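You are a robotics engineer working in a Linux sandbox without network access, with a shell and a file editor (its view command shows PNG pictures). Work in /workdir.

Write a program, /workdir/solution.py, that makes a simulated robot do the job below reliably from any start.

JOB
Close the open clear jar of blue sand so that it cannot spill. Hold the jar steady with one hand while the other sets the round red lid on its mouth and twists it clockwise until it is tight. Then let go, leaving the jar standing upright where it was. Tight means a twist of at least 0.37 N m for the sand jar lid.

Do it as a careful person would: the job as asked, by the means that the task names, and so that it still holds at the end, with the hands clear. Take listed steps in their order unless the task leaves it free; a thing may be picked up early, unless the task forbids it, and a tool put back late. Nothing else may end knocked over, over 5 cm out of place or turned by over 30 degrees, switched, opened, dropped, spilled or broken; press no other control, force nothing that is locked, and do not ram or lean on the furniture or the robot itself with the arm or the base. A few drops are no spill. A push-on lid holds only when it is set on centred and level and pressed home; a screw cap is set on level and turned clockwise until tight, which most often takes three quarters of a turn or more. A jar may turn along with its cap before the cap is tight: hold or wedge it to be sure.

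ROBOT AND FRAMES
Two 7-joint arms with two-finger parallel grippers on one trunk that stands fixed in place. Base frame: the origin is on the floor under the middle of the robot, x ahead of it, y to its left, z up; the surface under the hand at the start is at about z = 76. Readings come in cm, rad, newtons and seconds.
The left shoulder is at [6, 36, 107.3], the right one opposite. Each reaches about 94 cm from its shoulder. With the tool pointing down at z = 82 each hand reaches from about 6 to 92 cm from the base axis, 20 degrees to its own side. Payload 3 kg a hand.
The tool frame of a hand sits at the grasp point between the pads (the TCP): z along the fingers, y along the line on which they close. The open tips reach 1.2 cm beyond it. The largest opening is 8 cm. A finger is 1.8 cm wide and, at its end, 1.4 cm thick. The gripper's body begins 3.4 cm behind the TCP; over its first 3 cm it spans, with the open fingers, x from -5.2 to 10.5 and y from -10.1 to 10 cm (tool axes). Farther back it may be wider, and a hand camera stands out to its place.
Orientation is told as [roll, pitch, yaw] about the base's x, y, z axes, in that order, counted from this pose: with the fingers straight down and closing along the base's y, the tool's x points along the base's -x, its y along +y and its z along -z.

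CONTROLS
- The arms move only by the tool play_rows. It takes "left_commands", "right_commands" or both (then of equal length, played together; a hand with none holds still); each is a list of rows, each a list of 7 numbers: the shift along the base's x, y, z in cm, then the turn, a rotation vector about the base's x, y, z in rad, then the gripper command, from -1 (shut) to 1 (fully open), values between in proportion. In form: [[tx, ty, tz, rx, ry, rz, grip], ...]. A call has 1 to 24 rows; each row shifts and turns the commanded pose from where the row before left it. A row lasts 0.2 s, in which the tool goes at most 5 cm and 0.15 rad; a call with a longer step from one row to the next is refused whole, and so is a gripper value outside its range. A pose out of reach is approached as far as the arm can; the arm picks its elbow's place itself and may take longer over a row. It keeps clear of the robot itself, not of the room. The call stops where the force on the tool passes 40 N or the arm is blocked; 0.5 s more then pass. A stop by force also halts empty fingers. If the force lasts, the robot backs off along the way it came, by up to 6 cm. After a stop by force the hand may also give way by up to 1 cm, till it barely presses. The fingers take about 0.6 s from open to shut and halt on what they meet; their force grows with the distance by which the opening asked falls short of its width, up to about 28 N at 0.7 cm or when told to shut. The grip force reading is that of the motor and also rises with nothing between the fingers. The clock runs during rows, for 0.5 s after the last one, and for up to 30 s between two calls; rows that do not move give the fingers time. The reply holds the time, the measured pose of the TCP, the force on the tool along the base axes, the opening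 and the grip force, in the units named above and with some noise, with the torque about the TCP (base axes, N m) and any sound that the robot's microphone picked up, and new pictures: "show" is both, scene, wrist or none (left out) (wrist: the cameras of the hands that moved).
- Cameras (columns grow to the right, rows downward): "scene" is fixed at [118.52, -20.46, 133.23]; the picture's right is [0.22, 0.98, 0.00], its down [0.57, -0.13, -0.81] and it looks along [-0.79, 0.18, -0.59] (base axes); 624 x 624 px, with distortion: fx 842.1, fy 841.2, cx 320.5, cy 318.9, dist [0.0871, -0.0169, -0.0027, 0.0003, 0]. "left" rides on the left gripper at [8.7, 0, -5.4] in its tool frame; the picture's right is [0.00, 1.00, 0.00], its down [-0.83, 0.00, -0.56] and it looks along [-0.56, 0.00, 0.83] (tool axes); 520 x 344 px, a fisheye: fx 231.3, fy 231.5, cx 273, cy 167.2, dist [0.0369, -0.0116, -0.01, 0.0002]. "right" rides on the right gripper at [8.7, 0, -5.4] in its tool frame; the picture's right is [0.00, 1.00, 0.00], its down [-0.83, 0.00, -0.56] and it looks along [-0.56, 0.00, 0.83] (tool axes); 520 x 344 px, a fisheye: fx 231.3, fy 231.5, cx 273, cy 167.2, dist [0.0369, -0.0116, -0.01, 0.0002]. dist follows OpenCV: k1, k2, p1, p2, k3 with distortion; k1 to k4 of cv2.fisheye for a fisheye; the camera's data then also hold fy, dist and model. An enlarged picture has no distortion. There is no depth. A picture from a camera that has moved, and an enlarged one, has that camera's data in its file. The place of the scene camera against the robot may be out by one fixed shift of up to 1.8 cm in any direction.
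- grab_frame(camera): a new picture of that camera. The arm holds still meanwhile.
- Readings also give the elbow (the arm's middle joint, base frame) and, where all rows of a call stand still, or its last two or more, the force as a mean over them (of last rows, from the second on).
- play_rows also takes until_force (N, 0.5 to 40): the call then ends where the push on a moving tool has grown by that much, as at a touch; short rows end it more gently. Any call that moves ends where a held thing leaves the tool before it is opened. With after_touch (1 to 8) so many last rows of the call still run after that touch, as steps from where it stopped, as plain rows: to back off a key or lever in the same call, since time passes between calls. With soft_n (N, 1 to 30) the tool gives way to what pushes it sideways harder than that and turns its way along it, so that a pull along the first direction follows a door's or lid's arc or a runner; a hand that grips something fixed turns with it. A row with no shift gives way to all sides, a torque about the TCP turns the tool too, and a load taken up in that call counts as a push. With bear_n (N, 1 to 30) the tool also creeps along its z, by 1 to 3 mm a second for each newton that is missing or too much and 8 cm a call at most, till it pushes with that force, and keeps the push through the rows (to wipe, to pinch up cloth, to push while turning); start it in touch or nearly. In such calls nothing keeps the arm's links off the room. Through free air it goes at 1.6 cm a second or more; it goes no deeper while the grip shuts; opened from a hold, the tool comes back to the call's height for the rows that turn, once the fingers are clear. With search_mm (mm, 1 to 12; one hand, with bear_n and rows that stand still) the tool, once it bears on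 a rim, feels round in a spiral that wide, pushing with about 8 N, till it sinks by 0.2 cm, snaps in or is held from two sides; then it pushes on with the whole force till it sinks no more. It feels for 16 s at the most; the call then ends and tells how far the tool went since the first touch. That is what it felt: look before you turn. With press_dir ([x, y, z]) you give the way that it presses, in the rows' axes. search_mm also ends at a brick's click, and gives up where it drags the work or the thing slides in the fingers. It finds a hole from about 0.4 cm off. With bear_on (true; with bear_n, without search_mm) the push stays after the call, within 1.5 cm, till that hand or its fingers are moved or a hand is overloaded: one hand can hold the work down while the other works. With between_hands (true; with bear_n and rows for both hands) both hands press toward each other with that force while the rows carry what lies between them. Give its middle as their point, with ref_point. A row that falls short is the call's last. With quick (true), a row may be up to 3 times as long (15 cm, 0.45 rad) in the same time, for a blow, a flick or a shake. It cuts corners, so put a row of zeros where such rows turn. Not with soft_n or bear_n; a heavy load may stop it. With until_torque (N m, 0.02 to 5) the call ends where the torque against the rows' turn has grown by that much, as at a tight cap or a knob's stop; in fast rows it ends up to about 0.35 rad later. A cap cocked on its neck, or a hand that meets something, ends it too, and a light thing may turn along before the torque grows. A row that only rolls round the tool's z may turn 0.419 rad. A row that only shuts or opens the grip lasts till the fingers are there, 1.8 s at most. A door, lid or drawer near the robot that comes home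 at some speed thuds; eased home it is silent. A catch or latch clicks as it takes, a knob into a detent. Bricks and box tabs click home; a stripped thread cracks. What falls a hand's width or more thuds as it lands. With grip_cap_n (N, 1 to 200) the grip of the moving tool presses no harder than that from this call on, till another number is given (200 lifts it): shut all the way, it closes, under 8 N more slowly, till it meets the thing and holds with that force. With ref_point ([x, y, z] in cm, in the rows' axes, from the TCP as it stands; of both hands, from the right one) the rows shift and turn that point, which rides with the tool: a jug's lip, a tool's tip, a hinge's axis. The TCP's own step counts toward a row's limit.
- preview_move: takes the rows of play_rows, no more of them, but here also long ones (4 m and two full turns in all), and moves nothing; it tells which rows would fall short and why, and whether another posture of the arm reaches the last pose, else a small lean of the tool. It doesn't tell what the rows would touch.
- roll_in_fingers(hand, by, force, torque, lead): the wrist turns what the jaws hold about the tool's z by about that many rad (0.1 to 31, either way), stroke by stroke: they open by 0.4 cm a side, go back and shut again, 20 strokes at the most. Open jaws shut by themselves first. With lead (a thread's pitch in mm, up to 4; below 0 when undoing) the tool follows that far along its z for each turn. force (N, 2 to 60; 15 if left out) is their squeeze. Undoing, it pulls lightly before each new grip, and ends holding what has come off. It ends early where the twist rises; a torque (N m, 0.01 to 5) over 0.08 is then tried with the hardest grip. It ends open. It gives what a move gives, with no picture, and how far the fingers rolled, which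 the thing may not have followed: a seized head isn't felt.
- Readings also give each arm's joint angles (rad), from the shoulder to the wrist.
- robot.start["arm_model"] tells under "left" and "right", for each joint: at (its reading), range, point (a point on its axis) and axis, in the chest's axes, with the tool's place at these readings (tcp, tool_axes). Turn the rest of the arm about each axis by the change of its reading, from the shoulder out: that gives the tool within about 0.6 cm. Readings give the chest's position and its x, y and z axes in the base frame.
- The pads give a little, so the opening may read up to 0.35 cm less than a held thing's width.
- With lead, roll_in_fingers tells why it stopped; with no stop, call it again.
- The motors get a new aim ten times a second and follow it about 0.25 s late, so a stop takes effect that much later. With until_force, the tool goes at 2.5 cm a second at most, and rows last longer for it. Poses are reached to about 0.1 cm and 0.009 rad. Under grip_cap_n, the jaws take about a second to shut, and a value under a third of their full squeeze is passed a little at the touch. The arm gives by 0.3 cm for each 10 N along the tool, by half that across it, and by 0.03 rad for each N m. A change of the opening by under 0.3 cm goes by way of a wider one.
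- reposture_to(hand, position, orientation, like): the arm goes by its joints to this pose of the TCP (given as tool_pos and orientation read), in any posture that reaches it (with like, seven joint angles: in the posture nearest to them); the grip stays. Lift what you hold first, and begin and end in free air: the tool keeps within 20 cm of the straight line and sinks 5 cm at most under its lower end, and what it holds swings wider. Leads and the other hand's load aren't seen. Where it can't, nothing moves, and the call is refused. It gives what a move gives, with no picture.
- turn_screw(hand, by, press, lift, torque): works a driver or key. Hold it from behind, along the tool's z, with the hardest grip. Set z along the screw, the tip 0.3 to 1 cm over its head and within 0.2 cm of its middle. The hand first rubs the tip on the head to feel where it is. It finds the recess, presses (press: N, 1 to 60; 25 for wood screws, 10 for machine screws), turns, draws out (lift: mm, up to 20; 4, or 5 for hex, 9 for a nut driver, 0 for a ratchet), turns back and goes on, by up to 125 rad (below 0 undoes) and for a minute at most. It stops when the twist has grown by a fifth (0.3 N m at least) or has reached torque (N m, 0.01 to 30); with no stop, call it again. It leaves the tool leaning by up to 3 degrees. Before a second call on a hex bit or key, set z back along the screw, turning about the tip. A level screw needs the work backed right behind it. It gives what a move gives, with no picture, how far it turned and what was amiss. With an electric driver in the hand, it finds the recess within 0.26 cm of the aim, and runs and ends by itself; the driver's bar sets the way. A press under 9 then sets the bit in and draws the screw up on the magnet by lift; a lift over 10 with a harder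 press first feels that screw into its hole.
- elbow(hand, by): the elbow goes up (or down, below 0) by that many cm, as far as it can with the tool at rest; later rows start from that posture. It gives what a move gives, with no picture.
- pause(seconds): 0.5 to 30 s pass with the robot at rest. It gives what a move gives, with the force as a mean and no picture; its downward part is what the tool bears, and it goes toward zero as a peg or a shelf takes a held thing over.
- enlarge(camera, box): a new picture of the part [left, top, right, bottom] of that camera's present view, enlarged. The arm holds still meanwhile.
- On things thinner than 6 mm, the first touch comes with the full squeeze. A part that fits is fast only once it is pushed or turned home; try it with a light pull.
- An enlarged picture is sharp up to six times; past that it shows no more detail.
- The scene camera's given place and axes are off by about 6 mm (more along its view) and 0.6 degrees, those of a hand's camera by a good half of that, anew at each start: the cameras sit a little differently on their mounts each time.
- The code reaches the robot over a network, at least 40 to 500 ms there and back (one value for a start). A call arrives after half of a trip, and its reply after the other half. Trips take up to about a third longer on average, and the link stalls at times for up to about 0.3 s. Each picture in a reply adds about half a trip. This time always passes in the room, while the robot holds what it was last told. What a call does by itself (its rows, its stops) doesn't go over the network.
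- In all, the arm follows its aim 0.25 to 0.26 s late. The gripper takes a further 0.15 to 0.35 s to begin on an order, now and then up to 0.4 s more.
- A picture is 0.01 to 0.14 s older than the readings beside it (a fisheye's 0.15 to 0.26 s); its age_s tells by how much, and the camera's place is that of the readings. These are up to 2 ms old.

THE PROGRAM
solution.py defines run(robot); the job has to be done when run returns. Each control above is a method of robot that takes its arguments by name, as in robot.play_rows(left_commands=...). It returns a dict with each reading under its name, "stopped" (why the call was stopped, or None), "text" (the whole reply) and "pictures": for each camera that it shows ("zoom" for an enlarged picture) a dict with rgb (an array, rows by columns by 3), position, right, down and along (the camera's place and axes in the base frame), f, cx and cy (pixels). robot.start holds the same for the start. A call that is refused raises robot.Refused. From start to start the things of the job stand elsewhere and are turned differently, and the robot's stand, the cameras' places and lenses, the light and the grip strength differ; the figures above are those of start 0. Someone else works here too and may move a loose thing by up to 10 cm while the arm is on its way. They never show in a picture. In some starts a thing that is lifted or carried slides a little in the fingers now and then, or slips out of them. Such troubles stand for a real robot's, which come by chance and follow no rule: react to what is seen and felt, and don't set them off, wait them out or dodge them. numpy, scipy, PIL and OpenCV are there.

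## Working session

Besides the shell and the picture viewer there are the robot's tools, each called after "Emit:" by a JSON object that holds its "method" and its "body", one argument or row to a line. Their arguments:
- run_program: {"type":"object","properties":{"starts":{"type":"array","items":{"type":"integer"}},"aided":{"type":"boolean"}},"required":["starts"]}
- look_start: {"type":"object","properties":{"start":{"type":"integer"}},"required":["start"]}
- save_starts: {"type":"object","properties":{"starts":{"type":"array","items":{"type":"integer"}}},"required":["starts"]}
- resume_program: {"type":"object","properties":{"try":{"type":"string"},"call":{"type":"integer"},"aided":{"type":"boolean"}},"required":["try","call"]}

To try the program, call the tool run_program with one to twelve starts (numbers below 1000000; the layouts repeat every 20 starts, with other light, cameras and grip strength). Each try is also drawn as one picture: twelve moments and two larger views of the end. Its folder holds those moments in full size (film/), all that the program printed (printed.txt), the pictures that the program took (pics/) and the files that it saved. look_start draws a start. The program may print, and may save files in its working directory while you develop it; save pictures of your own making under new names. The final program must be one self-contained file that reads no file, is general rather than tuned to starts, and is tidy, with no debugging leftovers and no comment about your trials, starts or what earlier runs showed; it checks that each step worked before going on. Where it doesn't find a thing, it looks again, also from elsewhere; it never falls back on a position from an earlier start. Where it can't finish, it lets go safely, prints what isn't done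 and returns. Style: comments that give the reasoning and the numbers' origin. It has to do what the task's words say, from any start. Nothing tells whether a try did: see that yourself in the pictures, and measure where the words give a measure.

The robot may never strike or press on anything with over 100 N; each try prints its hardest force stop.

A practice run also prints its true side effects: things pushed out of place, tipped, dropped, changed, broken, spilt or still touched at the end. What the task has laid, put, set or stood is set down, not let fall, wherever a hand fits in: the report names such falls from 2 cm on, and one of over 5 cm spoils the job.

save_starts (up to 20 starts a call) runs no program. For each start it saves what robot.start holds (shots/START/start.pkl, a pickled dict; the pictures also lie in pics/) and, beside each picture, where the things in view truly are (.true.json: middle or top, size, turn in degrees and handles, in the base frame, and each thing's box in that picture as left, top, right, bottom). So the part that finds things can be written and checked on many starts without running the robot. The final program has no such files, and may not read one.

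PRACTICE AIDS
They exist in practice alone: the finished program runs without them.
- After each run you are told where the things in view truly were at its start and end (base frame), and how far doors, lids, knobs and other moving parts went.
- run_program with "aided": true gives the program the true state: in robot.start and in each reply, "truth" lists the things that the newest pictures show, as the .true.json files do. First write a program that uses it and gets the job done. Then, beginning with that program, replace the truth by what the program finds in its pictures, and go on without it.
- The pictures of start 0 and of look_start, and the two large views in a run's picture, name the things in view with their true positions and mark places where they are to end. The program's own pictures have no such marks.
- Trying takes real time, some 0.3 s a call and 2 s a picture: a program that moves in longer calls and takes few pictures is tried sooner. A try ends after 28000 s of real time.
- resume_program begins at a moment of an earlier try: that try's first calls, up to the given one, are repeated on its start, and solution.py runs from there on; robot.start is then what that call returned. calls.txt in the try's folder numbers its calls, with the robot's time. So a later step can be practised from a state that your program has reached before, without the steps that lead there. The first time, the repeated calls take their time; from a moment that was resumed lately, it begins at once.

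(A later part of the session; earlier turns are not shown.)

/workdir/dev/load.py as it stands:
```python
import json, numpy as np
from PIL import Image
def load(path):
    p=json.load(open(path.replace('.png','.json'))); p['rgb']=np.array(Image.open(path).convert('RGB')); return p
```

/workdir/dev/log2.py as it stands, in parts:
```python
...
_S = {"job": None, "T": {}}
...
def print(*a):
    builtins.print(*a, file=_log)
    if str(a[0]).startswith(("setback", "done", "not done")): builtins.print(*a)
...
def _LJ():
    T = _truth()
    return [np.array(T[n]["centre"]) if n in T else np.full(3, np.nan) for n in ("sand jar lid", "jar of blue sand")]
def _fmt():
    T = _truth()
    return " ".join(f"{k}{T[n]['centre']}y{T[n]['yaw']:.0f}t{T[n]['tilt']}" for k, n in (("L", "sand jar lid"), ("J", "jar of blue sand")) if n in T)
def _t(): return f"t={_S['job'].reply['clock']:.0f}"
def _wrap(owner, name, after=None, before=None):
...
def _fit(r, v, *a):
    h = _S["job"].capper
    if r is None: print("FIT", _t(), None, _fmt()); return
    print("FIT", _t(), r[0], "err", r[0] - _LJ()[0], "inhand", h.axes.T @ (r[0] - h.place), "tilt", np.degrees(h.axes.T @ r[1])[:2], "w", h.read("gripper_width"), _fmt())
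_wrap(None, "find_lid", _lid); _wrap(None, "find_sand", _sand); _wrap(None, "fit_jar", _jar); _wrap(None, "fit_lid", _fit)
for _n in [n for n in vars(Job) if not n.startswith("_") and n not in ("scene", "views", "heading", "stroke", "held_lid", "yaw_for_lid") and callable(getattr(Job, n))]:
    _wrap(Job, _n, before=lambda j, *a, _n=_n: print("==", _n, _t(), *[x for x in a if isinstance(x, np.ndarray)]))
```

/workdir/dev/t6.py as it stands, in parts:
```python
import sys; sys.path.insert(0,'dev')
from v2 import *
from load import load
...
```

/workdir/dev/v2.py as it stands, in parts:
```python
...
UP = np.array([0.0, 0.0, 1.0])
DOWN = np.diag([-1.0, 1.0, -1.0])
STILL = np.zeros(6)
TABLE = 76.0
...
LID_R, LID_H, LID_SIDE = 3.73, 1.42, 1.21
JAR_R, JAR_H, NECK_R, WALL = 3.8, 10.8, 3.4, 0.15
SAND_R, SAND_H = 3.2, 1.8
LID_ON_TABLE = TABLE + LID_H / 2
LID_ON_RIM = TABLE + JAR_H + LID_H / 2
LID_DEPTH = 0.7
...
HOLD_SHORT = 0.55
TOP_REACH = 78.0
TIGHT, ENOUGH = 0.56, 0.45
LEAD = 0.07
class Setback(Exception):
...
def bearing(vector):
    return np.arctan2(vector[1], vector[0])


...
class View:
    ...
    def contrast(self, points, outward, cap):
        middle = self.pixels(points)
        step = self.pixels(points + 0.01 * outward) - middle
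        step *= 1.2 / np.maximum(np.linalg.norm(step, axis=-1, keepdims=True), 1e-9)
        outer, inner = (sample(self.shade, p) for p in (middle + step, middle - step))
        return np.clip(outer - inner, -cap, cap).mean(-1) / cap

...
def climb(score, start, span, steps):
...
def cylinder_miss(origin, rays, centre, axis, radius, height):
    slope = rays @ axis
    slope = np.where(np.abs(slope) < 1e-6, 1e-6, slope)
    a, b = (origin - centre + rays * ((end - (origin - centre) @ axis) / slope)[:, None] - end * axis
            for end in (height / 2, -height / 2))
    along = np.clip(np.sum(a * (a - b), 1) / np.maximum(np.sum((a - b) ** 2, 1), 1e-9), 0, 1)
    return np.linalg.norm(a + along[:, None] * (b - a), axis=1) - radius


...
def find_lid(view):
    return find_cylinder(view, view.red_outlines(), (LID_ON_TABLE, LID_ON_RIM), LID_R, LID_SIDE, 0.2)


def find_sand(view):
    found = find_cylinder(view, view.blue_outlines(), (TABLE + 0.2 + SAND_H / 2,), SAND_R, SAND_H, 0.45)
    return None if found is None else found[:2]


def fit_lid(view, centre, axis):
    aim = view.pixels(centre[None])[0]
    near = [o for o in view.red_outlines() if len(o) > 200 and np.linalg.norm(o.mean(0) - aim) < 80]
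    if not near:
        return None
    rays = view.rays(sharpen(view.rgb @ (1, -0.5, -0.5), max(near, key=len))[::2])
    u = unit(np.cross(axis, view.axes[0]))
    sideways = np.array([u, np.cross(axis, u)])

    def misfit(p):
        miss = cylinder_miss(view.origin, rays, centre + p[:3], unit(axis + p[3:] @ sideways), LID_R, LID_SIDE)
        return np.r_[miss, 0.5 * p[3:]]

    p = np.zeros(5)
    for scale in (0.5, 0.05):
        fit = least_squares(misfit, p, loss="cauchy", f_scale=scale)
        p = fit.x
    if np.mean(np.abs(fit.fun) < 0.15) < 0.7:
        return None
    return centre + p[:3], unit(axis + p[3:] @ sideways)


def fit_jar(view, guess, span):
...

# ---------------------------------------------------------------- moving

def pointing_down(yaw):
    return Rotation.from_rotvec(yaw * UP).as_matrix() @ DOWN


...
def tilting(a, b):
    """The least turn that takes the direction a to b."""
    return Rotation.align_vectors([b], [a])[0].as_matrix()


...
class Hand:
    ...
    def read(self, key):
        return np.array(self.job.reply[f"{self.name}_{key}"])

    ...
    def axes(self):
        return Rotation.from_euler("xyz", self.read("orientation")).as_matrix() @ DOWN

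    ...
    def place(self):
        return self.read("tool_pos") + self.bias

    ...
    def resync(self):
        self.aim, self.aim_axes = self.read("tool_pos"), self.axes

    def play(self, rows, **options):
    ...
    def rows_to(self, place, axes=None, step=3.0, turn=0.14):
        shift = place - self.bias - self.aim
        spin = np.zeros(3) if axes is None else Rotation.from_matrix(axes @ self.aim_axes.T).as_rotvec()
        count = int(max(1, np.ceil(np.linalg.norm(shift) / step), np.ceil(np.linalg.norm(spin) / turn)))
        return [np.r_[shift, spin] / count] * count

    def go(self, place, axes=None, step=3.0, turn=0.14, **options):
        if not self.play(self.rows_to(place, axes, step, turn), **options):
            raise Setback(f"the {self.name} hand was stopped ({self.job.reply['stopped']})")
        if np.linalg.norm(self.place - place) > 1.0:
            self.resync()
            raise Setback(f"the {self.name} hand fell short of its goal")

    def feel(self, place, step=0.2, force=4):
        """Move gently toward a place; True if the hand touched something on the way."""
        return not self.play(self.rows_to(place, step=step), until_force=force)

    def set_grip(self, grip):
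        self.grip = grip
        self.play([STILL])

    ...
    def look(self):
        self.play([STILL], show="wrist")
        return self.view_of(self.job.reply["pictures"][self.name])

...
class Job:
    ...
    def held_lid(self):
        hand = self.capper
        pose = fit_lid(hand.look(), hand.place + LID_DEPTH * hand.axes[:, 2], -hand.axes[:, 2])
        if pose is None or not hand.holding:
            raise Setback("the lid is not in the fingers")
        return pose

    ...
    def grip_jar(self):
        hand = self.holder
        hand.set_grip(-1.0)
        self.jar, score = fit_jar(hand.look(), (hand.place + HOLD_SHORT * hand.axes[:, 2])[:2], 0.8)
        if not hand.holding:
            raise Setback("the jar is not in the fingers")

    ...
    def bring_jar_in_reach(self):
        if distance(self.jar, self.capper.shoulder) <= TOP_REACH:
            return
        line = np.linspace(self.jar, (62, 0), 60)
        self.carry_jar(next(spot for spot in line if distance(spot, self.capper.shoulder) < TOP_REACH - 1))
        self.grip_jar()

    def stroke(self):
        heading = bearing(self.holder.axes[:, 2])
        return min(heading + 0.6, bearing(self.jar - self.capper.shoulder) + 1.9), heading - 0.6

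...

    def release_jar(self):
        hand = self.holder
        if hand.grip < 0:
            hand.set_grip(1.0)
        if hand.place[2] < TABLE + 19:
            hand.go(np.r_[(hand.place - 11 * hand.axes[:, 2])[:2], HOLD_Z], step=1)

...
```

```bash
cd /workdir && python3 - <<'EOF'
s=open('dev/v2.py').read()
def rep(a,b):
    global s
    assert s.count(a)==1,(s.count(a),a)
    s=s.replace(a,b)
def between(a,b,new):
    global s
    i=s.index(a); j=s.index(b,i); s=s[:i]+new+s[j:]
rep("TOP_REACH = 78.0","TOP_REACH = 76.0\nLEAN = 0.22\nSEAT_YAW, STROKE = -0.45, (0.25, -0.65)\nSEATED = 0.75")
rep("JAR_R, JAR_H, NECK_R, WALL = 3.8, 10.8, 3.4, 0.15","JAR_R, JAR_H, NECK_R, WALL = 3.8, 10.8, 3.45, 0.15")
rep('''    return np.linalg.norm(a + along[:, None] * (b - a), axis=1) - radius
''','''    nearest = a + along[:, None] * (b - a)
    spoke = np.maximum(np.linalg.norm(nearest, axis=1), 1e-9)
    return (spoke - radius) * np.abs(slope) / np.hypot(slope, np.sum(nearest * rays, 1) / spoke)
''')
rep("(LID_ON_TABLE, LID_ON_RIM), LID_R, LID_SIDE, 0.2)","(LID_ON_TABLE, LID_ON_RIM, LID_ON_RIM - 0.9), LID_R, LID_SIDE, 0.25)")
rep("SAND_R, SAND_H, 0.45)","SAND_R, SAND_H, 0.35)")
rep('''    if np.mean(np.abs(fit.fun) < 0.15) < 0.7:
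''','''    if np.mean(np.abs(fit.fun) < 0.1) < 0.6 or np.linalg.norm(p[:3]) > 3:
''')
rep('''# ---------------------------------------------------------------- moving
''','''def fit_mouth(view, guess):
    angles = bearing(guess - view.origin) + np.r_[np.linspace(-1.9, 1.9, 40), np.pi + np.linspace(-0.65, 0.65, 24)]
    ring = np.c_[np.cos(angles), np.sin(angles), np.zeros(64)]
    points = np.r_[NECK_R * ring[:40], (NECK_R - WALL) * ring[40:]]
    outward = np.r_[ring[:40], -ring[40:]]
    return climb(lambda centres: view.contrast(centres[:, None] + points, outward, 0.1), guess, 0.7, (0.1, 0.025))


# ---------------------------------------------------------------- moving
''')
rep('''def pointing_down(yaw):
    return Rotation.from_rotvec(yaw * UP).as_matrix() @ DOWN
''','''def pointing_down(yaw, lean=0.0):
    return Rotation.from_euler("yz", (lean, yaw)).as_matrix() @ DOWN
''')
rep('''        self.jar, score = fit_jar(hand.look(), (hand.place + HOLD_SHORT * hand.axes[:, 2])[:2], 0.8)
''','''        self.mouth, score = fit_mouth(hand.look(), np.r_[(hand.place + HOLD_SHORT * hand.axes[:, 2])[:2], TABLE + JAR_H])
        self.jar = self.mouth[:2]
''')
rep("< TOP_REACH - 1))","< TOP_REACH - 0.5))")
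between("    def stroke(self):","    def release_jar(self):",'''    def lid_at_mouth(self, offset):
        pose = fit_lid(self.holder.look(), self.capper.place - offset, UP)
        if pose is None:
            raise Setback("the lid is not to be seen at the jar's mouth")
        return pose

    def seat_lid(self):
        hand = self.capper
        hand.go(np.r_[self.jar, TABLE + 20], pointing_down(bearing(self.holder.axes[:, 2]) + SEAT_YAW))
        centre, axis = self.held_lid()
        level = tilting(axis, UP)
        offset = level @ (hand.place - centre)
        hand.go(np.r_[self.jar, LID_ON_RIM + 0.7] + offset, level @ hand.aim_axes, step=1.0)
        centre, axis = self.lid_at_mouth(offset)
        goal = hand.place + self.mouth + LID_H / 2 * UP - centre
        hand.go(np.r_[goal[:2], hand.place[2]])
        if not hand.feel(goal - (SEATED + 0.6) * UP):
            raise Setback("the lid did not meet the jar")
        self.lid_at_mouth(offset)
        if hand.place[2] > goal[2] - SEATED + 0.25:
            hand.play([STILL] * 3, bear_n=8, search_mm=6)
            hand.resync()
        centre, axis = self.lid_at_mouth(offset)
        if centre[2] - LID_H / 2 > self.mouth[2] - SEATED / 2:
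            raise Setback("the lid did not go over the neck")
        self.lid = hand.place - offset

    def twist(self):
        hand = self.capper
        first, last = bearing(self.holder.axes[:, 2]) + np.array(STROKE)
        pivot, yaw = self.lid + LID_DEPTH * UP, last
        torque = turned = 0.0
        while torque < TIGHT:
            if turned > 10:
                raise Setback("the lid turns without getting tight")
            if yaw - last < 0.03:
                hand.set_grip(1.0)
                hand.go(pivot, pointing_down(last if turned else last + 0.2, LEAN), turn=0.1)
                yaw = first
                hand.go(pivot, pointing_down(yaw, LEAN))
                self.lid_at_mouth(LID_DEPTH * UP)
                hand.set_grip(-1.0)
            angle = min(yaw - last, 0.225 if torque < 0.17 else 0.07 if torque < 0.42 else 0.03)
            yaw, turned, pivot = yaw - angle, turned + angle, pivot - LEAD * angle * UP
            if not hand.play(hand.rows_to(pivot, pointing_down(yaw, LEAN), turn=0.08) + [STILL] * 2):
                raise Setback(f"the twist was stopped ({self.reply['stopped']})")
            pivot = pivot + np.clip(0.02 * hand.read("mean force"), -0.1, 0.1)
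            torque = (hand.read("moment")[2] - self.holder.read("moment")[2]) / 2
        hand.set_grip(1.0)
        self.lid_at_mouth(LID_DEPTH * UP)
        return torque

''')
open('dev/v3.py','w').write(s)
s=open('dev/log2.py').read()
s=s.replace('''_wrap(None, "find_lid"''','''def _mouth(r, v, *a):
    print("MOUTH", _t(), r[0], r[0] - _LJ()[1] - [0, 0, 5.4], round(float(r[1]), 2), "inhand", _S["job"].holder.axes.T @ (r[0] - _S["job"].holder.place), _fmt())
_wrap(None, "fit_mouth", _mouth)
_wrap(None, "find_lid"''').replace('"yaw_for_lid")','"yaw_for_lid", "lid_at_mouth")').replace('"tilt", np.degrees(h.axes.T @ r[1])[:2]','"tilt", np.degrees(r[1])[:2]')
open('dev/log2.py','w').write(s)
EOF
sed -i 's/from v2 import/from v3 import/' dev/t6.py; python3 dev/t6.py | grep -c None; python3 dev/t6.py | head -16; cat dev/v3.py dev/log2.py > solution.py
```

```text
5
002 lid [69.83  5.13 76.71] sand [76.8  -5.41] (array([76.5 , -5.09]), np.float32(0.69943315))
      (array([0.02, 0.07, 0.41]), array([-2.24,  0.03]))
005 lid [69.97  5.07 76.71] sand [77.8  -5.71] (array([76.7 , -5.21]), np.float32(0.17337777))
      (array([0.01, 0.05, 0.05]), array([-0.07, -0.02]))
011 lid [70.05  5.09 76.71] sand [79.07 -6.48] (array([80.11, -6.98]), np.float32(0.16173452))
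      (array([-0.03,  0.02, -0.05]), array([-0.21,  0.22]))
013 lid None sand [77.6 -5.5] (array([76.48, -5.08]), np.float32(0.17601533))
      (array([-0.02,  0.03, -0.06]), array([-0.29,  0.39]))
016 lid None sand [76.86 -5.45] (array([76.62, -5.09]), np.float32(0.34387547))
      (array([-0.02,  0.05,  0.02]), array([-0.02, -0.1 ]))
019 lid None sand [76.56 -5.46] (array([76.  , -4.84]), np.float32(0.7415155))
      (array([ 0.02,  0.08, -0.05]), array([0.13, 0.17]))
022 lid [53.3  66.82 87.51] sand [76.86 -5.13] (array([76.78, -5.23]), np.float32(0.9137825))
024 lid None sand [76.86 -5.13] (array([76.78, -5.37]), np.float32(0.59669137))
0 [-0.06  0.    0.01] [-0.17 -0.02] [-0.05  0.69  0.01] [-0.08  0.39] [ 3.08 -1.79  0.01] [ 3.06 -1.26] 0.2
1 [-0.51 -0.19  0.01] [-0.1  -0.19] [-0.19 -0.48  0.01] [-0.52 -0.46] [ 2.13 -1.66  0.01] [ 1.38 -0.86] 0.2
```

Emit:
{"method": "run_program", "body": {
  "starts": [0],
  "aided": true
}}

```text
start 0: the program ran to its end; ended at 175 s after 108 calls; force stops 0; side effects: none; picture: runs/014_start0/film.png
truly, at the start (base frame, cm): sand jar lid middle [70.0, 5.0, 76.7], turned -90.0 degrees; jar of blue sand middle [77.0, -5.4, 81.4], turned -138.0 degrees; green mat middle [79.8, 28.6, 76.1], its own corners [[87.3, 13.5, 76.1], [86.4, 43.5, 76.1], [85.8, 43.8, 76.3], [86.8, 13.8, 76.3]], 52% lying open; top stock drawer middle [69.0, -32.0, 61.4], slid to 0.0 (shut 0.0, open 47.5)
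truly, at the end (base frame, cm): sand jar lid middle [76.6, -5.3, 86.5], turned 59.0 degrees; jar of blue sand middle [76.6, -5.3, 81.4], turned -138.0 degrees; green mat middle [79.8, 28.6, 76.1], its own corners [[87.3, 13.5, 76.1], [86.4, 43.5, 76.1], [85.8, 43.8, 76.3], [86.8, 13.8, 76.3]], 52% lying open; top stock drawer middle [69.0, -32.0, 61.4], slid to 0.0 (shut 0.0, open 47.5); small usb plug middle [64.6, 57.7, 76.3], turned -30.0 degrees
truly, parts that move: top stock drawer slides from 0 (shut) to 475 (open) mm: 0 at the start, 0 to 0 on the way, 0 at the end; second stock drawer slides from 0 (shut) to 475 (open) mm: 0 at the start, 0 to 0 on the way, 0 at the end
done: the lid is tight at 0.58 N m
```

```bash
cd /workdir; D=$(ls -d runs/* | tail -1); sed -n '/== grip_jar/,$p' $D/log.txt | sed -E 's/ q=\[[^]]*\]//; s/ g=[0-9.]+//' | cut -c1-200 | grep -v '^  \. .* r p' | head -120
```

```text
== grip_jar t=44
MOUTH t=47 [76.76 -5.34 86.87] [-0.14 -0.04  0.07] 0.58 inhand [5.31 0.03 0.51] L[51.8, 24.0, 97.3]y-68t0 J[76.9, -5.3, 81.4]y-137t0
== bring_jar_in_reach t=47
== carry_jar t=47 [70.5  -3.08]
== grip_jar t=55
MOUTH t=58 [70.49 -3.   86.87] [-0.11 -0.1   0.07] 0.88 inhand [5.33 0.04 0.57] L[51.8, 24.0, 97.3]y-68t0 J[70.6, -2.9, 81.4]y-132t0
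  . t=58.9 l p=[51.86 23.95 98.  ] F=[-0.18 -0.13 -0.05] M=[-0.01  0.02  0.02] oM=-0.01 w=7.39  
FIT t=59 [51.87 24.02 97.31] err [0.07 0.02 0.01] inhand [0.02 0.   0.69] tilt [ 0.06 -0.21] w 7.39 L[51.8, 24.0, 97.3]y-68t0 J[70.6, -2.9, 81.4]y-132t0
== seat_lid t=59
  . t=61.8 l p=[70.29 -3.1  96.12] F=[0.1 0.  0.8] M=[-0.03 -0.02  0.02] oM=-0.04 w=7.39  
  . t=62.7 l p=[70.25 -3.1  96.  ] F=[0.08 0.26 0.06] M=[0.   0.03 0.01] oM=0.02 w=7.39  
FIT t=63 [70.22 -3.07 95.32] err [0.02 0.03 0.02] inhand [ 0.03 -0.    0.68] tilt [-0.2  -0.28] w 7.39 L[70.2, -3.1, 95.3]y-35t0 J[70.6, -2.9, 81.4]y-132t0
  . t=65.0 l p=[70.37 -3.08 88.82] F=[-0.5 -1.1 -0.5] M=[ 0.    0.03 -0.01] oM=-0.02 w=7.39  
FIT t=66 [70.21 -3.21 88.3 ] err [-0.09 -0.11  0.1 ] inhand [ 0.22 -0.06  0.57] tilt [-0.25 -0.5 ] w 7.39 L[70.3, -3.1, 88.2]y-35t1 J[70.6, -2.9, 81.4]y-132t0
  . t=66.8 l p=[70.5  -2.89 88.88] F=[ 0.3 -0.3 -0.2] M=[-0.01 -0.02 -0.04] oM=-0.02 w=7.39  
  . t=69.5 l p=[70.56 -2.85 87.49] F=[0.2 0.  0.7] M=[0.06 0.04 0.  ] oM=-0.05 w=7.38 stopped in row 10 (left hand): the force on the tool changed by as much as was asked; the commanded pose now lies 
FIT t=70 [70.45 -2.95 86.86] err [-0.15 -0.05  0.06] inhand [ 0.17 -0.07  0.63] tilt [-0.45 -0.76] w 7.38 L[70.6, -2.9, 86.8]y-35t0 J[70.6, -2.9, 81.4]y-132t0
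FIT t=71 [70.45 -2.95 86.86] err [-0.15 -0.05  0.06] inhand [ 0.17 -0.07  0.63] tilt [-0.45 -0.77] w 7.38 L[70.6, -2.9, 86.8]y-35t0 J[70.6, -2.9, 81.4]y-132t0
== twist t=71
  . t=72.7 l p=[70.56 -2.85 87.49] F=[ 0.26  0.28 -0.18] M=[ 0.    0.   -0.01] oM=-0.02 w=7.98  
  . t=73.9 l p=[70.53 -2.86 87.53] F=[-1.3 -0.6 -0.1] M=[ 0.01  0.   -0.01] oM=-0.01 w=7.98  
  . t=75.7 l p=[70.54 -2.89 87.5 ] F=[ 0.1 -0.3  0. ] M=[ 0.01 -0.02 -0.03] oM=-0.01 w=7.98  
FIT t=76 [70.45 -2.95 86.86] err [-0.15 -0.05  0.06] inhand [-0.04  0.05  0.73] tilt [-0.43 -0.71] w 7.98 L[70.6, -2.9, 86.8]y-35t0 J[70.6, -2.9, 81.4]y-132t0
  . t=78.4 l p=[70.54 -2.9  87.58] F=[ 0.02 -0.11 -0.08] M=[0.03 0.   0.04] oM=-0.01 w=7.33  
  . t=80.0 l p=[70.53 -2.9  87.56] F=[-0.85 -0.65  2.6 ] M=[0.01 0.02 0.06] oM=-0.04 w=7.33  
  . t=81.7 l p=[70.54 -2.9  87.55] F=[-0.44  0.17  0.44] M=[-0.01 -0.02  0.03] oM=-0.05 w=7.33  
  . t=83.3 l p=[70.49 -2.88 87.52] F=[ 1.4   0.34 -0.04] M=[-0.09 -0.2   0.04] oM=0.0 w=7.33  
  . t=85.0 l p=[70.52 -2.89 87.5 ] F=[-0.47  0.27  2.27] M=[0.03 0.   0.04] oM=-0.06 w=7.33  
  . t=86.2 l p=[70.52 -2.89 87.41] F=[-0.32 -0.09  0.99] M=[ 0.   -0.01  0.  ] oM=-0.02 w=7.99  
  . t=87.1 l p=[70.52 -2.91 87.56] F=[-0.4  0.3 -0.1] M=[ 0.   -0.01  0.01] oM=-0.02 w=7.99  
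  . t=89.1 l p=[70.5  -2.89 87.6 ] F=[-1.   0.5 -0.9] M=[-0.01 -0.04 -0.03] oM=-0.02 w=7.99  
FIT t=90 [70.44 -2.94 86.81] err [-0.16 -0.04  0.11] inhand [-0.05 -0.01  0.76] tilt [-0.36 -0.64] w 7.99 L[70.6, -2.9, 86.7]y-87t0 J[70.6, -2.9, 81.4]y-132t0
  . t=91.9 l p=[70.53 -2.88 87.57] F=[ 0.57 -0.12 -0.3 ] M=[0.02 0.01 0.02] oM=0.04 w=7.32  
  . t=93.5 l p=[70.55 -2.88 87.56] F=[ 0.3  -0.29  0.37] M=[ 0.02 -0.03  0.01] oM=-0.03 w=7.32  
  . t=95.2 l p=[70.55 -2.92 87.54] F=[-0.01  0.61  0.01] M=[-0.04  0.    0.06] oM=-0.05 w=7.32  
  . t=96.8 l p=[70.55 -2.91 87.53] F=[-0.24  0.57 -0.01] M=[-0.01  0.01  0.04] oM=-0.03 w=7.32  
  . t=98.5 l p=[70.56 -2.9  87.51] F=[-0.81  0.62  0.51] M=[-0.02 -0.04  0.06] oM=-0.07 w=7.32  
  . t=99.7 l p=[70.56 -2.9  87.51] F=[-0.26  0.21  0.23] M=[-0.01 -0.03  0.01] oM=-0.03 w=7.98  
  . t=100.6 l p=[70.56 -2.89 87.51] F=[-0.2 -0.9  0.6] M=[ 0.   -0.04 -0.04] oM=0.0 w=7.98  
  . t=102.6 l p=[70.51 -2.88 87.39] F=[ 0.  -0.2 -0.1] M=[ 0.03  0.   -0.02] oM=-0.02 w=7.98  
FIT t=104 [70.44 -2.94 86.75] err [-0.16 -0.04  0.05] inhand [-0.02  0.01  0.65] tilt [-0.37 -0.53] w 7.98 L[70.6, -2.9, 86.7]y-139t0 J[70.6, -2.9, 81.4]y-132t0
  . t=105.3 l p=[70.53 -2.88 87.41] F=[ 0.67 -0.06  0.11] M=[-0.03  0.02  0.03] oM=0.0 w=7.32  
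  . t=107.0 l p=[70.52 -2.88 87.39] F=[ 0.96 -0.16  0.37] M=[ 0.04 -0.03  0.07] oM=-0.07 w=7.32  
  . t=109.4 l p=[70.55 -2.9  87.39] F=[0.2  0.47 0.04] M=[-0.03 -0.01  0.05] oM=-0.02 w=7.32  
  . t=111.1 l p=[70.52 -2.86 87.38] F=[ 1.16 -0.12  0.06] M=[-0.07 -0.08  0.01] oM=-0.01 w=7.32  
  . t=112.7 l p=[70.56 -2.88 87.37] F=[-0.02  0.21  0.29] M=[-0.05 -0.04  0.04] oM=-0.04 w=7.32  
  . t=114.7 l p=[70.51 -2.9  87.4 ] F=[ 0.06  0.26 -0.95] M=[-0.02 -0.01  0.01] oM=-0.02 w=8.01  
  . t=115.6 l p=[70.51 -2.89 87.39] F=[-0.7 -0.2 -0.5] M=[-0.01 -0.01  0.  ] oM=-0.01 w=8.01  
  . t=117.6 l p=[70.55 -2.86 87.47] F=[ 0.2  1.2 -0.2] M=[-0.02 -0.04 -0.03] oM=-0.04 w=8.01  
FIT t=118 [70.45 -2.95 86.69] err [-0.15 -0.05  0.09] inhand [-0.04  0.05  0.8 ] tilt [-0.35 -0.6 ] w 8.01 L[70.6, -2.9, 86.6]y170t1 J[70.6, -2.9, 81.4]y-132t1
  . t=120.4 l p=[70.55 -2.88 87.47] F=[ 0.17 -0.17 -0.09] M=[ 0.03  0.   -0.01] oM=0.0 w=7.35  
  . t=122.0 l p=[70.53 -2.87 87.46] F=[0.47 0.15 0.2 ] M=[-0.01  0.    0.05] oM=-0.09 w=7.35  
  . t=123.7 l p=[70.56 -2.87 87.44] F=[-0.49  0.24 -0.06] M=[ 0.   -0.03  0.03] oM=-0.03 w=7.35  
  . t=125.3 l p=[70.56 -2.88 87.43] F=[-0.83  0.64  0.38] M=[-0.01 -0.02  0.06] oM=-0.11 w=7.35  
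  . t=127.0 l p=[70.46 -2.86 87.4 ] F=[0.85 0.29 0.24] M=[-0.07 -0.09  0.07] oM=-0.03 w=7.35  
  . t=128.1 l p=[70.46 -2.87 87.4 ] F=[ 0.26 -0.1  -0.03] M=[ 0.02  0.   -0.02] oM=0.05 w=7.99  
  . t=128.9 l p=[70.47 -2.86 87.4 ] F=[ 0.1 -0.6  0.2] M=[-0.07 -0.01  0.02] oM=0.04 w=7.99  
  . t=130.9 l p=[70.48 -2.81 87.38] F=[0.4 0.9 0.6] M=[ 0.02 -0.01  0.  ] oM=0.01 w=7.99  
FIT t=132 [70.44 -2.95 86.64] err [-0.16 -0.05  0.14] inhand [ 0.06 -0.    0.73] tilt [-0.28 -0.43] w 7.99 L[70.6, -2.9, 86.5]y118t1 J[70.6, -2.9, 81.4]y-132t1
  . t=133.8 l p=[70.57 -2.81 87.37] F=[ 0.57 -0.14  0.1 ] M=[ 0.01  0.   -0.04] oM=0.01 w=7.34  
  . t=135.4 l p=[70.58 -2.86 87.35] F=[ 1.08  1.29 -0.04] M=[ 0.09 -0.05  0.03] oM=-0.03 w=7.34  
  . t=137.1 l p=[70.56 -2.84 87.33] F=[1.42 0.42 0.11] M=[-0.03  0.05  0.04] oM=-0.01 w=7.34  
  . t=138.7 l p=[70.61 -2.86 87.32] F=[0.47 0.21 0.04] M=[-0.01 -0.06  0.11] oM=-0.13 w=7.34  
  . t=140.4 l p=[70.6  -2.85 87.31] F=[ 1.64 -0.36  0.17] M=[-0.04 -0.1   0.42] oM=-0.4 w=7.34  
  . t=141.8 l p=[70.56 -2.85 87.31] F=[ 0.59 -0.05 -0.21] M=[0.03 0.02 0.01] oM=0.01 w=7.98  
  . t=142.6 l p=[70.56 -2.84 87.3 ] F=[-1.  -0.3  0.1] M=[0.   0.02 0.02] oM=0.01 w=7.98  
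  . t=144.7 l p=[70.61 -2.86 87.24] F=[ 0.5  1.6 -0.4] M=[-0.01 -0.01 -0.04] oM=-0.01 w=7.98  
FIT t=146 [70.44 -2.95 86.59] err [-0.16 -0.05  0.09] inhand [0.02 0.12 0.69] tilt [-0.1  -0.16] w 7.98 L[70.6, -2.9, 86.5]y68t1 J[70.6, -2.9, 81.4]y-132t1
  . t=147.3 l p=[70.58 -2.86 87.25] F=[-0.21 -0.1   0.03] M=[0.01 0.   0.02] oM=-0.01 w=7.34  
  . t=149.3 l p=[70.61 -2.84 87.32] F=[-0.19 -0.1  -0.09] M=[0.02 0.01 0.49] oM=-0.5 w=7.34  
  . t=150.6 l p=[70.62 -2.86 87.29] F=[-0.68  0.28 -1.27] M=[0.   0.08 0.58] oM=-0.58 w=7.34  
  . t=152.4 l p=[70.62 -2.85 87.28] F=[-0.22 -0.16 -1.02] M=[-0.01  0.02  0.  ] oM=0.01 w=8.03  
FIT t=153 [70.44 -2.92 86.6 ] err [-0.16 -0.12  0.1 ] inhand [0.01 0.12 0.73] tilt [-0.08 -0.15] w 8.03 L[70.6, -2.8, 86.5]y65t0 J[70.6, -2.9, 81.4]y-132t0
  . t=155.0 l p=[70.57 -2.95 95.97] F=[-1.2  0.3 -0.3] M=[-0.01  0.01 -0.02] oM=0.0 w=8.03  
  . t=157.8 l p=[52.02 23.85 97.79] F=[-0.2 -0.1  0. ] M=[0.   0.01 0.01] oM=-0.02 w=8.03  
== carry_jar t=158 [76.79 -5.48]
== release_jar t=165
done: the lid is tight at 0.58 N m
```

Emit:
{"method": "run_program", "body": {
  "starts": [1,2,9,10,12,18],
  "aided": true
}}

```text
start 1: the program crashed; ended at 106 s after 63 calls; force stops 1, the hardest at 62 N; side effects: sand jar is still touched; picture: runs/015_start1/film.png
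truly, at the start (base frame, cm): sand jar lid middle [50.0, 15.0, 76.7], turned -90.0 degrees; jar of blue sand middle [71.4, -15.4, 81.4], turned 50.0 degrees; green mat middle [59.8, 38.6, 76.1], its own corners [[67.3, 23.5, 76.1], [66.4, 53.5, 76.1], [65.8, 53.8, 76.3], [66.8, 23.8, 76.3]], 52% lying open
truly, at the end (base frame, cm): sand jar lid middle [67.7, -8.4, 86.7], turned -55.0 degrees; jar of blue sand middle [67.7, -8.4, 81.4], turned 59.0 degrees; sand strip in the sealed kit middle [84.2, -27.7, 80.3], turned -90.0 degrees; cream tub middle [87.5, -25.4, 79.6], turned -90.0 degrees; stick in the sealed kit middle [86.3, -27.7, 80.1], turned -90.0 degrees; card in the sealed kit middle [86.5, -27.7, 80.0], its own corners [[80.6, -31.6, 80.0], [92.4, -31.5, 80.0], [92.4, -23.8, 80.1], [80.6, -23.9, 80.0]], 100% lying open; stiff sealed kit middle [86.9, -27.6, 79.1], turned 0.0 degrees; top finished kit middle [86.9, -27.7, 80.1], its own corners [[80.4, -23.0, 80.0], [80.4, -32.4, 79.9], [93.9, -32.4, 80.1], [93.8, -23.0, 80.2]], 100% lying open; stiff sealed kit middle [86.6, -27.6, 77.9], turned 0.0 degrees; stiff sealed kit middle [86.5, -27.7, 79.7], turned -180.0 degrees; stiff sealed kit middle [86.7, -27.6, 76.7], turned 0.0 degrees; stiff sealed kit middle [87.1, -27.5, 78.5], turned -180.0 degrees; stiff sealed kit middle [87.1, -27.6, 77.3], turned -180.0 degrees; clear bag middle [93.2, 7.4, 82.9], its own corners [[86.0, 11.7, 82.9], [86.5, 2.3, 82.9], [100.0, 3.0, 82.9], [99.5, 12.4, 82.9]], 100% lying open; clear bag middle [93.2, 7.4, 82.9], its own corners [[85.9, 11.6, 82.9], [86.5, 2.2, 82.9], [100.1, 3.2, 82.9], [99.5, 12.5, 82.9]], 100% lying open; clear bag middle [91.6, 10.1, 83.0], its own corners [[96.5, 17.0, 83.0], [87.1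, 17.3, 83.0], [86.7, 3.7, 83.0], [96.1, 3.4, 83.0]], 100% lying open
setback: the lid is not in the fingers
setback: the jar is no longer before the hand
Traceback (most recent call last):
  File "solution.py", line 568, in run
    job.close_jar()
    ~~~~~~~~~~~~~^^
  File "solution.py", line 602, in g
    r = f(*a, **k)
  File "solution.py", line 551, in close_jar
    self.hold_jar()
    ~~~~~~~~~~~~~^^
  File "solution.py", line 602, in g
    r = f(*a, **k)
  File "solution.py", line 444, in hold_jar
    if not any(self.approach_jar() for _ in range(4)):
           ~~~^^^^^^^^^^^^^^^^^^^^^^^^^^^^^^^^^^^^^^^
  File "solution.py", line 444, in <genexpr>
    if not any(self.approach_jar() for _ in range(4)):
               ~~~~~~~~~~~~~~~~~^^
  File "solution.py", line 602, in g
    r = f(*a, **k)
  File "solution.py", line 433, in approach_jar
    raise Setback("the jar is no longer before the hand")
<run_path>.Setback: the jar is no longer before the hand

During handling of the above exception, another exception occurred:

Traceback (most recent call last):
  File "solution.py", line 572, in run
    job.clear_hands()
    ~~~~~~~~~~~~~~~^^
  File "solution.py", line 602, in g
    r = f(*a, **k)
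  File "solution.py", line 539, in clear_hands
    capper.go(np.r_[self.lid[:2], TABLE + 4], step=1.5)
    ~~~~~~~~~^^^^^^^^^^^^^^^^^^^^^^^^^^^^^^^^^^^^^^^^^^
  File "solution.py", line 307, in go
    raise Setback(f"the {self.name} hand was stopped ({self.job.reply['stopped']})")
<run_path>.Setback: the left hand was stopped (stopped in row 10 (left hand): the force on the tool passed its limit at 62 N (the readings are from after the stop); the commanded pose is now the measured one)

start 2: the program ran to its end; ended at 184 s after 109 calls; force stops 0; side effects: none; picture: runs/015_start2/film.png
truly, at the start (base frame, cm): sand jar lid middle [70.0, 0.0, 76.7], turned -90.0 degrees; jar of blue sand middle [77.1, -14.9, 81.4], turned 65.0 degrees; green mat middle [79.8, 23.6, 76.1], its own corners [[87.3, 8.5, 76.1], [86.4, 38.5, 76.1], [85.8, 38.8, 76.3], [86.8, 8.8, 76.3]], 52% lying open; top stock drawer middle [69.0, -37.0, 61.4], slid to 0.0 (shut 0.0, open 47.5)
truly, at the end (base frame, cm): sand jar lid middle [77.0, -15.0, 86.5], turned 38.0 degrees; jar of blue sand middle [77.0, -15.0, 81.4], turned 67.0 degrees; green mat middle [79.8, 23.6, 76.1], its own corners [[87.3, 8.5, 76.1], [86.4, 38.5, 76.1], [85.8, 38.8, 76.3], [86.8, 8.8, 76.3]], 52% lying open; small usb plug middle [64.6, 52.7, 76.3], turned -30.0 degrees; top stock drawer middle [69.0, -37.0, 61.4], slid to 0.0 (shut 0.0, open 47.5)
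truly, parts that move: top stock drawer slides from 0 (shut) to 475 (open) mm: 0 at the start, 0 to 0 on the way, 0 at the end; second stock drawer slides from 0 (shut) to 475 (open) mm: 0 at the start, 0 to 0 on the way, 0 at the end
done: the lid is tight at 0.56 N m

start 9: the program ran to its end; ended at 201 s after 111 calls; force stops 0; side effects: none; picture: runs/015_start9/film.png
truly, at the start (base frame, cm): sand jar lid middle [65.0, 5.0, 76.7], turned -90.0 degrees; jar of blue sand middle [80.6, -25.9, 81.4], turned 154.0 degrees; green mat middle [74.8, 28.6, 76.1], its own corners [[82.3, 13.5, 76.1], [81.4, 43.5, 76.1], [80.8, 43.8, 76.3], [81.8, 13.8, 76.3]], 52% lying open
truly, at the end (base frame, cm): sand jar lid middle [80.5, -26.1, 86.4], turned 17.0 degrees; jar of blue sand middle [80.5, -26.1, 81.4], turned 151.0 degrees; green mat middle [74.8, 28.6, 76.1], its own corners [[82.3, 13.5, 76.1], [81.4, 43.5, 76.1], [80.8, 43.8, 76.3], [81.8, 13.8, 76.3]], 52% lying open; small usb plug middle [59.6, 57.7, 76.3], turned -30.0 degrees
done: the lid is tight at 0.61 N m

start 10: the program ran to its end; ended at 170 s after 112 calls; force stops 0; side effects: none; picture: runs/015_start10/film.png
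truly, at the start (base frame, cm): sand jar lid middle [70.0, 10.0, 76.7], turned -90.0 degrees; jar of blue sand middle [80.2, 6.5, 81.4], turned 13.0 degrees; green mat middle [79.8, 33.6, 76.1], its own corners [[87.3, 18.5, 76.1], [86.4, 48.5, 76.1], [85.8, 48.8, 76.3], [86.8, 18.8, 76.3]], 52% lying open; small usb plug middle [64.6, 62.7, 76.3], turned -30.0 degrees
truly, at the end (base frame, cm): sand jar lid middle [79.9, 6.2, 86.4], turned 30.0 degrees; jar of blue sand middle [79.9, 6.2, 81.4], turned 12.0 degrees; green mat middle [79.8, 33.6, 76.1], its own corners [[87.3, 18.5, 76.1], [86.4, 48.5, 76.1], [85.8, 48.8, 76.3], [86.8, 18.8, 76.3]], 52% lying open; top stock drawer middle [69.0, -27.0, 61.4], slid to 0.0 (shut 0.0, open 47.5)
truly, parts that move: top stock drawer slides from 0 (shut) to 475 (open) mm: 0 at the start, 0 to 0 on the way, 0 at the end
done: the lid is tight at 0.67 N m

start 12: the program ran to its end; ended at 175 s after 109 calls; force stops 0; side effects: none; picture: runs/015_start12/film.png
truly, at the start (base frame, cm): sand jar lid middle [70.0, 10.0, 76.7], turned -90.0 degrees; jar of blue sand middle [81.8, 10.2, 81.4], turned -134.0 degrees; small usb plug middle [64.6, 62.7, 76.3], turned -30.0 degrees; green mat middle [79.8, 33.6, 76.1], its own corners [[87.3, 18.5, 76.1], [86.4, 48.5, 76.1], [85.8, 48.8, 76.3], [86.8, 18.8, 76.3]], 52% lying open; usb lead middle [75.3, 68.3, 76.2]
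truly, at the end (base frame, cm): sand jar lid middle [81.8, 9.9, 86.4], turned 10.0 degrees; jar of blue sand middle [81.8, 9.9, 81.4], turned -133.0 degrees; green mat middle [79.8, 33.6, 76.1], its own corners [[87.3, 18.5, 76.1], [86.4, 48.5, 76.1], [85.8, 48.8, 76.3], [86.8, 18.8, 76.3]], 52% lying open; top stock drawer middle [69.0, -27.0, 61.4], slid to 0.0 (shut 0.0, open 47.5)
truly, parts that move: top stock drawer slides from 0 (shut) to 475 (open) mm: 0 at the start, 0 to 0 on the way, 0 at the end
done: the lid is tight at 0.60 N m

start 18: the program ran to its end; ended at 196 s after 108 calls; force stops 0; side effects: none; picture: runs/015_start18/film.png
truly, at the start (base frame, cm): sand jar lid middle [70.0, 5.0, 76.7], turned -90.0 degrees; jar of blue sand middle [86.3, -4.2, 81.4], turned 150.0 degrees; green mat middle [79.8, 28.6, 76.1], its own corners [[87.3, 13.5, 76.1], [86.4, 43.5, 76.1], [85.8, 43.8, 76.3], [86.8, 13.8, 76.3]], 52% lying open; small usb plug middle [64.6, 57.7, 76.3], turned -30.0 degrees
truly, at the end (base frame, cm): sand jar lid middle [86.3, -4.3, 86.5], turned 40.0 degrees; jar of blue sand middle [86.3, -4.3, 81.4], turned 152.0 degrees; green mat middle [79.8, 28.6, 76.1], its own corners [[87.3, 13.5, 76.1], [86.4, 43.5, 76.1], [85.8, 43.8, 76.3], [86.8, 13.8, 76.3]], 52% lying open; top stock drawer middle [69.0, -32.0, 61.4], slid to 0.0 (shut 0.0, open 47.5); small usb plug middle [64.6, 57.7, 76.3], turned -30.0 degrees
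truly, parts that move: top stock drawer slides from 0 (shut) to 475 (open) mm: 0 at the start, 0 to 0 on the way, 0 at the end
done: the lid is tight at 0.57 N m
```

```bash
cd /workdir && sed -E 's/ q=\[[^]]*\]//; s/ g=[0-9.]+//; s/array//g' runs/015_start1/log.txt | awk '!/^  \. / || /stopped|\[.[a-z]/' | sed -n '/== pick_lid/,$p' | cut -c1-220 | head -70; for s in 2 9 10 12 18; do echo "--- $s"; grep -E "^MOUTH|sank|== (approach|hover)" runs/015_start$s/log.txt | cut -c1-150; done
```

```text
== pick_lid t=1
== hover_over_lid t=1
LID t=4 (([49.9 , 14.89, 76.71]), ([-0.1 , -0.11,  0.01])) L[50.0, 15.0, 76.7]y-90t0 J[71.4, -15.4, 81.4]y50t0
SAND t=4 (([ 71.9 , -15.71]), ([ 0.5 , -0.31]))
LID t=8 (([49.96, 14.98, 76.71]), ([-0.04, -0.02,  0.01])) L[50.0, 15.0, 76.7]y-90t0 J[71.4, -15.4, 81.4]y50t0
SAND t=8 (([ 72.27, -16.26]), ([ 0.87, -0.86]))
LID t=10 (([50.  , 15.01, 76.71]), ([0.  , 0.01, 0.01])) L[50.0, 15.0, 76.7]y-90t0 J[71.4, -15.4, 81.4]y50t0
SAND t=10 None
FIT t=10 [50.02 15.01 76.69] err [ 0.02  0.01 -0.01] inhand [-0.12  0.02  3.22] tilt [-0.31  0.3 ] w 8.02 L[50.0, 15.0, 76.7]y-90t0 J[71.4, -15.4, 81.4]y50t0
  . t=13.9 l p=[49.99 14.93 77.24] F=[-0.2 -0.2 -0.9] M=[-0.02  0.   -0.01] oM=0.01 w=8.02 stopped in row 11 (left hand): the force on the tool changed by as much as was asked; the commanded pose now lies on the row's li
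FIT t=17 [50.02 15.01 76.77] err [0.02 0.01 0.07] inhand [ 0.03 -0.03  0.64] tilt [-0.23  0.58] w 7.42 L[50.0, 15.0, 76.7]y-90t0 J[71.4, -15.4, 81.4]y50t0
FIT t=23 [52.01 24.06 97.37] err [0.01 0.06 0.07] inhand [ 0.02 -0.03  0.65] tilt [-0.65  0.37] w 7.42 L[52.0, 24.0, 97.3]y-88t0 J[71.4, -15.4, 81.4]y50t0
== hold_jar t=23
== approach_jar t=23
SAND t=29 (([ 71.39, -15.22]), ([-0.01,  0.18]))
JAR t=29 [ 71.27 -15.24] [-0.13  0.16] 0.81 L[52.0, 24.0, 97.3]y-88t0 J[71.4, -15.4, 81.4]y50t0
SAND t=31 (([ 71.31, -15.23]), ([-0.09,  0.17]))
JAR t=31 [ 71.23 -15.35] [-0.17  0.05] 0.72 L[52.0, 24.0, 97.3]y-88t0 J[71.4, -15.4, 81.4]y50t0
SAND t=34 (([ 71.38, -15.27]), ([-0.02,  0.13]))
JAR t=34 [ 71.18 -15.51] [-0.22 -0.11] 0.6 L[52.0, 24.0, 97.3]y-88t0 J[71.4, -15.4, 81.4]y50t0
SAND t=36 (([ 71.34, -15.28]), ([-0.06,  0.12]))
JAR t=36 [ 71.2 -15.5] [-0.2 -0.1] 0.53 L[52.0, 24.0, 97.3]y-88t0 J[71.4, -15.4, 81.4]y50t0
== grip_jar t=40
MOUTH t=42 [ 71.27 -15.44  86.85] [-0.13 -0.04  0.05] 0.58 inhand [5.22 0.   0.44] L[51.9, 24.0, 97.3]y-88t0 J[71.4, -15.4, 81.4]y50t0
== bring_jar_in_reach t=42
== carry_jar t=42 [67.03 -8.38]
  . t=48.1 r p=[66.99 -8.72 81.62] F=[-0.5  0.4  1.1] M=[ 0.07  0.01 -0.07] oM=-0.01 w=7.44 stopped in row 6 (right hand): the force on the tool changed by as much as was asked; the commanded pose now lies on the row's l
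== grip_jar t=50
MOUTH t=53 [67.13 -8.24 86.85] [-0.07 -0.04  0.05] 0.62 inhand [ 5.21 -0.    0.66] L[52.0, 24.0, 97.3]y-88t0 J[67.2, -8.2, 81.4]y58t0
FIT t=54 [51.99 24.08 97.36] err [-0.01  0.08  0.06] inhand [ 0.02 -0.03  0.65] tilt [-0.65  0.35] w 7.42 L[52.0, 24.0, 97.3]y-88t0 J[67.2, -8.2, 81.4]y58t0
== seat_lid t=54
FIT t=58 None L[67.1, -8.2, 95.3]y-58t1 J[67.2, -8.2, 81.4]y57t0
setback: the lid is not in the fingers
== clear_hands t=58
== release_jar t=62
== close_jar t=73
== survey t=73
LID t=74 (([66.68, -7.09, 87.51]), ([-0.52,  1.11,  0.81])) L[67.2, -8.2, 86.7]y-58t0 J[67.2, -8.2, 81.4]y57t0
SAND t=74 (([67.62, -8.51]), ([ 0.42, -0.31]))
== pick_lid t=74
== hover_over_lid t=74
LID t=78 (([67.24, -8.24, 86.61]), ([ 0.04, -0.04, -0.09])) L[67.2, -8.2, 86.7]y-58t0 J[67.2, -8.2, 81.4]y57t0
SAND t=78 None
LID t=79 (([67.23, -8.24, 86.61]), ([ 0.03, -0.04, -0.09])) L[67.2, -8.2, 86.7]y-58t0 J[67.2, -8.2, 81.4]y57t0
SAND t=79 None
LID t=81 (([67.32, -8.2 , 86.61]), ([ 0.12,  0.  , -0.09])) L[67.2, -8.2, 86.7]y-58t0 J[67.2, -8.2, 81.4]y57t0
SAND t=81 None
FIT t=81 [67.26 -8.21 86.7 ] err [ 0.06 -0.01  0.  ] inhand [-0.12 -0.06  4.02] tilt [-0.51  0.06] w 8.02 L[67.2, -8.2, 86.7]y-58t0 J[67.2, -8.2, 81.4]y57t0
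FIT t=88 [67.25 -8.14 86.81] err [0.05 0.06 0.11] inhand [ 0.02 -0.02 -0.32] tilt [-0.47  0.24] w 7.38 L[67.2, -8.2, 86.7]y-58t0 J[67.2, -8.2, 81.4]y57t0
FIT t=95 [51.99 24.14 98.4 ] err [-0.01  0.04  0.1 ] inhand [ 0.03 -0.03 -0.32] tilt [-0.24  0.23] w 7.38 L[52.0, 24.1, 98.3]y-56t0 J[52.0, 24.1, 93.0]y59t0
== hold_jar t=95
== approach_jar t=95
SAND t=100 None
setback: the jar is no longer before the hand
== clear_hands t=100
  . t=105.5 l p=[67.78 -8.39 86.17] F=[-0.9  2.8  2.7] M=[-0.01  0.08  0.01] oM=0.03 w=7.39 stopped in row 10 (left hand): the force on the tool passed its limit at 62 N (the readings are from after the stop); the comman
--- 2
== hover_over_lid t=1
== approach_jar t=27
MOUTH t=47 [ 77.03 -14.73  86.83] [0.03 0.17 0.02] 0.59 inhand [ 5.28 -0.01  0.48] L[52.0, 24.0, 97.1]y-85t1 J[77.0, -14.9, 81.4]y66t0
MOUTH t=59 [68.4  -6.13 86.8 ] [ 0.    0.17 -0.  ] 0.86 inhand [5.17 0.03 0.62] L[52.0, 24.0, 97.1]y-85t1 J[68.4, -6.3, 81.4]y76t0
--- 9
== hover_over_lid t=1
== approach_jar t=28
MOUTH t=50 [ 80.49 -25.85  86.85] [-0.11  0.05  0.05] 0.43 inhand [5.27 0.   0.48] L[51.9, 24.1, 97.5]y-91t0 J[80.6, -25.9, 81.4]y154t0
MOUTH t=64 [67.23 -7.54 86.85] [-0.07  0.16  0.05] 0.62 inhand [5.19 0.02 0.4 ] L[51.9, 24.1, 97.5]y-91t0 J[67.3, -7.7, 81.4]y171t0
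  . t=82.6 l p=[67.24 -7.68 87.46] F=[-1.3   0.26  5.69] M=[ 0.02 -0.02 -0.01] oM=-0.02 w=7.38 g=23.5 q=[ 0.56  0.87  0.09  1.26 -0.08  1.01  1.19] st
--- 10
== hover_over_lid t=1
== approach_jar t=25
MOUTH t=44 [80.38  6.41 86.87] [ 0.18 -0.09  0.07] 0.83 inhand [5.3  0.02 0.39] L[52.2, 23.8, 97.2]y-106t0 J[80.2, 6.5, 81.4]y13t0
MOUTH t=53 [74.44  4.43 86.85] [0.14 0.03 0.05] 0.88 inhand [ 5.26 -0.01  0.49] L[52.2, 23.8, 97.2]y-106t0 J[74.3, 4.4, 81.4]y14t0
  . t=69.9 l p=[74.12  4.28 87.77] F=[0.96 1.34 6.55] M=[ 0.01 -0.02  0.02] oM=-0.03 w=7.19 g=35.1 q=[ 0.39  0.87  0.07  1.25 -0.05  1.03  1.09] stopp
--- 12
== hover_over_lid t=1
== approach_jar t=28
MOUTH t=48 [81.43 10.23 86.92] [-0.17 -0.17  0.12] 0.58 inhand [5.39 0.05 0.34] L[52.0, 23.8, 97.3]y-126t1 J[81.6, 10.4, 81.4]y-133t0
MOUTH t=58 [75.53  7.37 86.83] [-0.17 -0.03  0.02] 0.82 inhand [5.3  0.02 0.69] L[52.0, 23.8, 97.3]y-126t1 J[75.7, 7.4, 81.4]y-133t0
--- 18
== hover_over_lid t=1
== approach_jar t=30
MOUTH t=52 [86.22 -4.14 86.82] [0.02 0.06 0.02] 0.59 inhand [ 5.15 -0.09  0.58] L[52.0, 24.0, 97.1]y-88t0 J[86.2, -4.2, 81.4]y151t0
MOUTH t=66 [71.55 -1.66 86.9 ] [ 0.05 -0.06  0.1 ] 0.72 inhand [5.28 0.04 0.51] L[52.0, 24.0, 97.1]y-88t0 J[71.5, -1.6, 81.4]y157t0
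```

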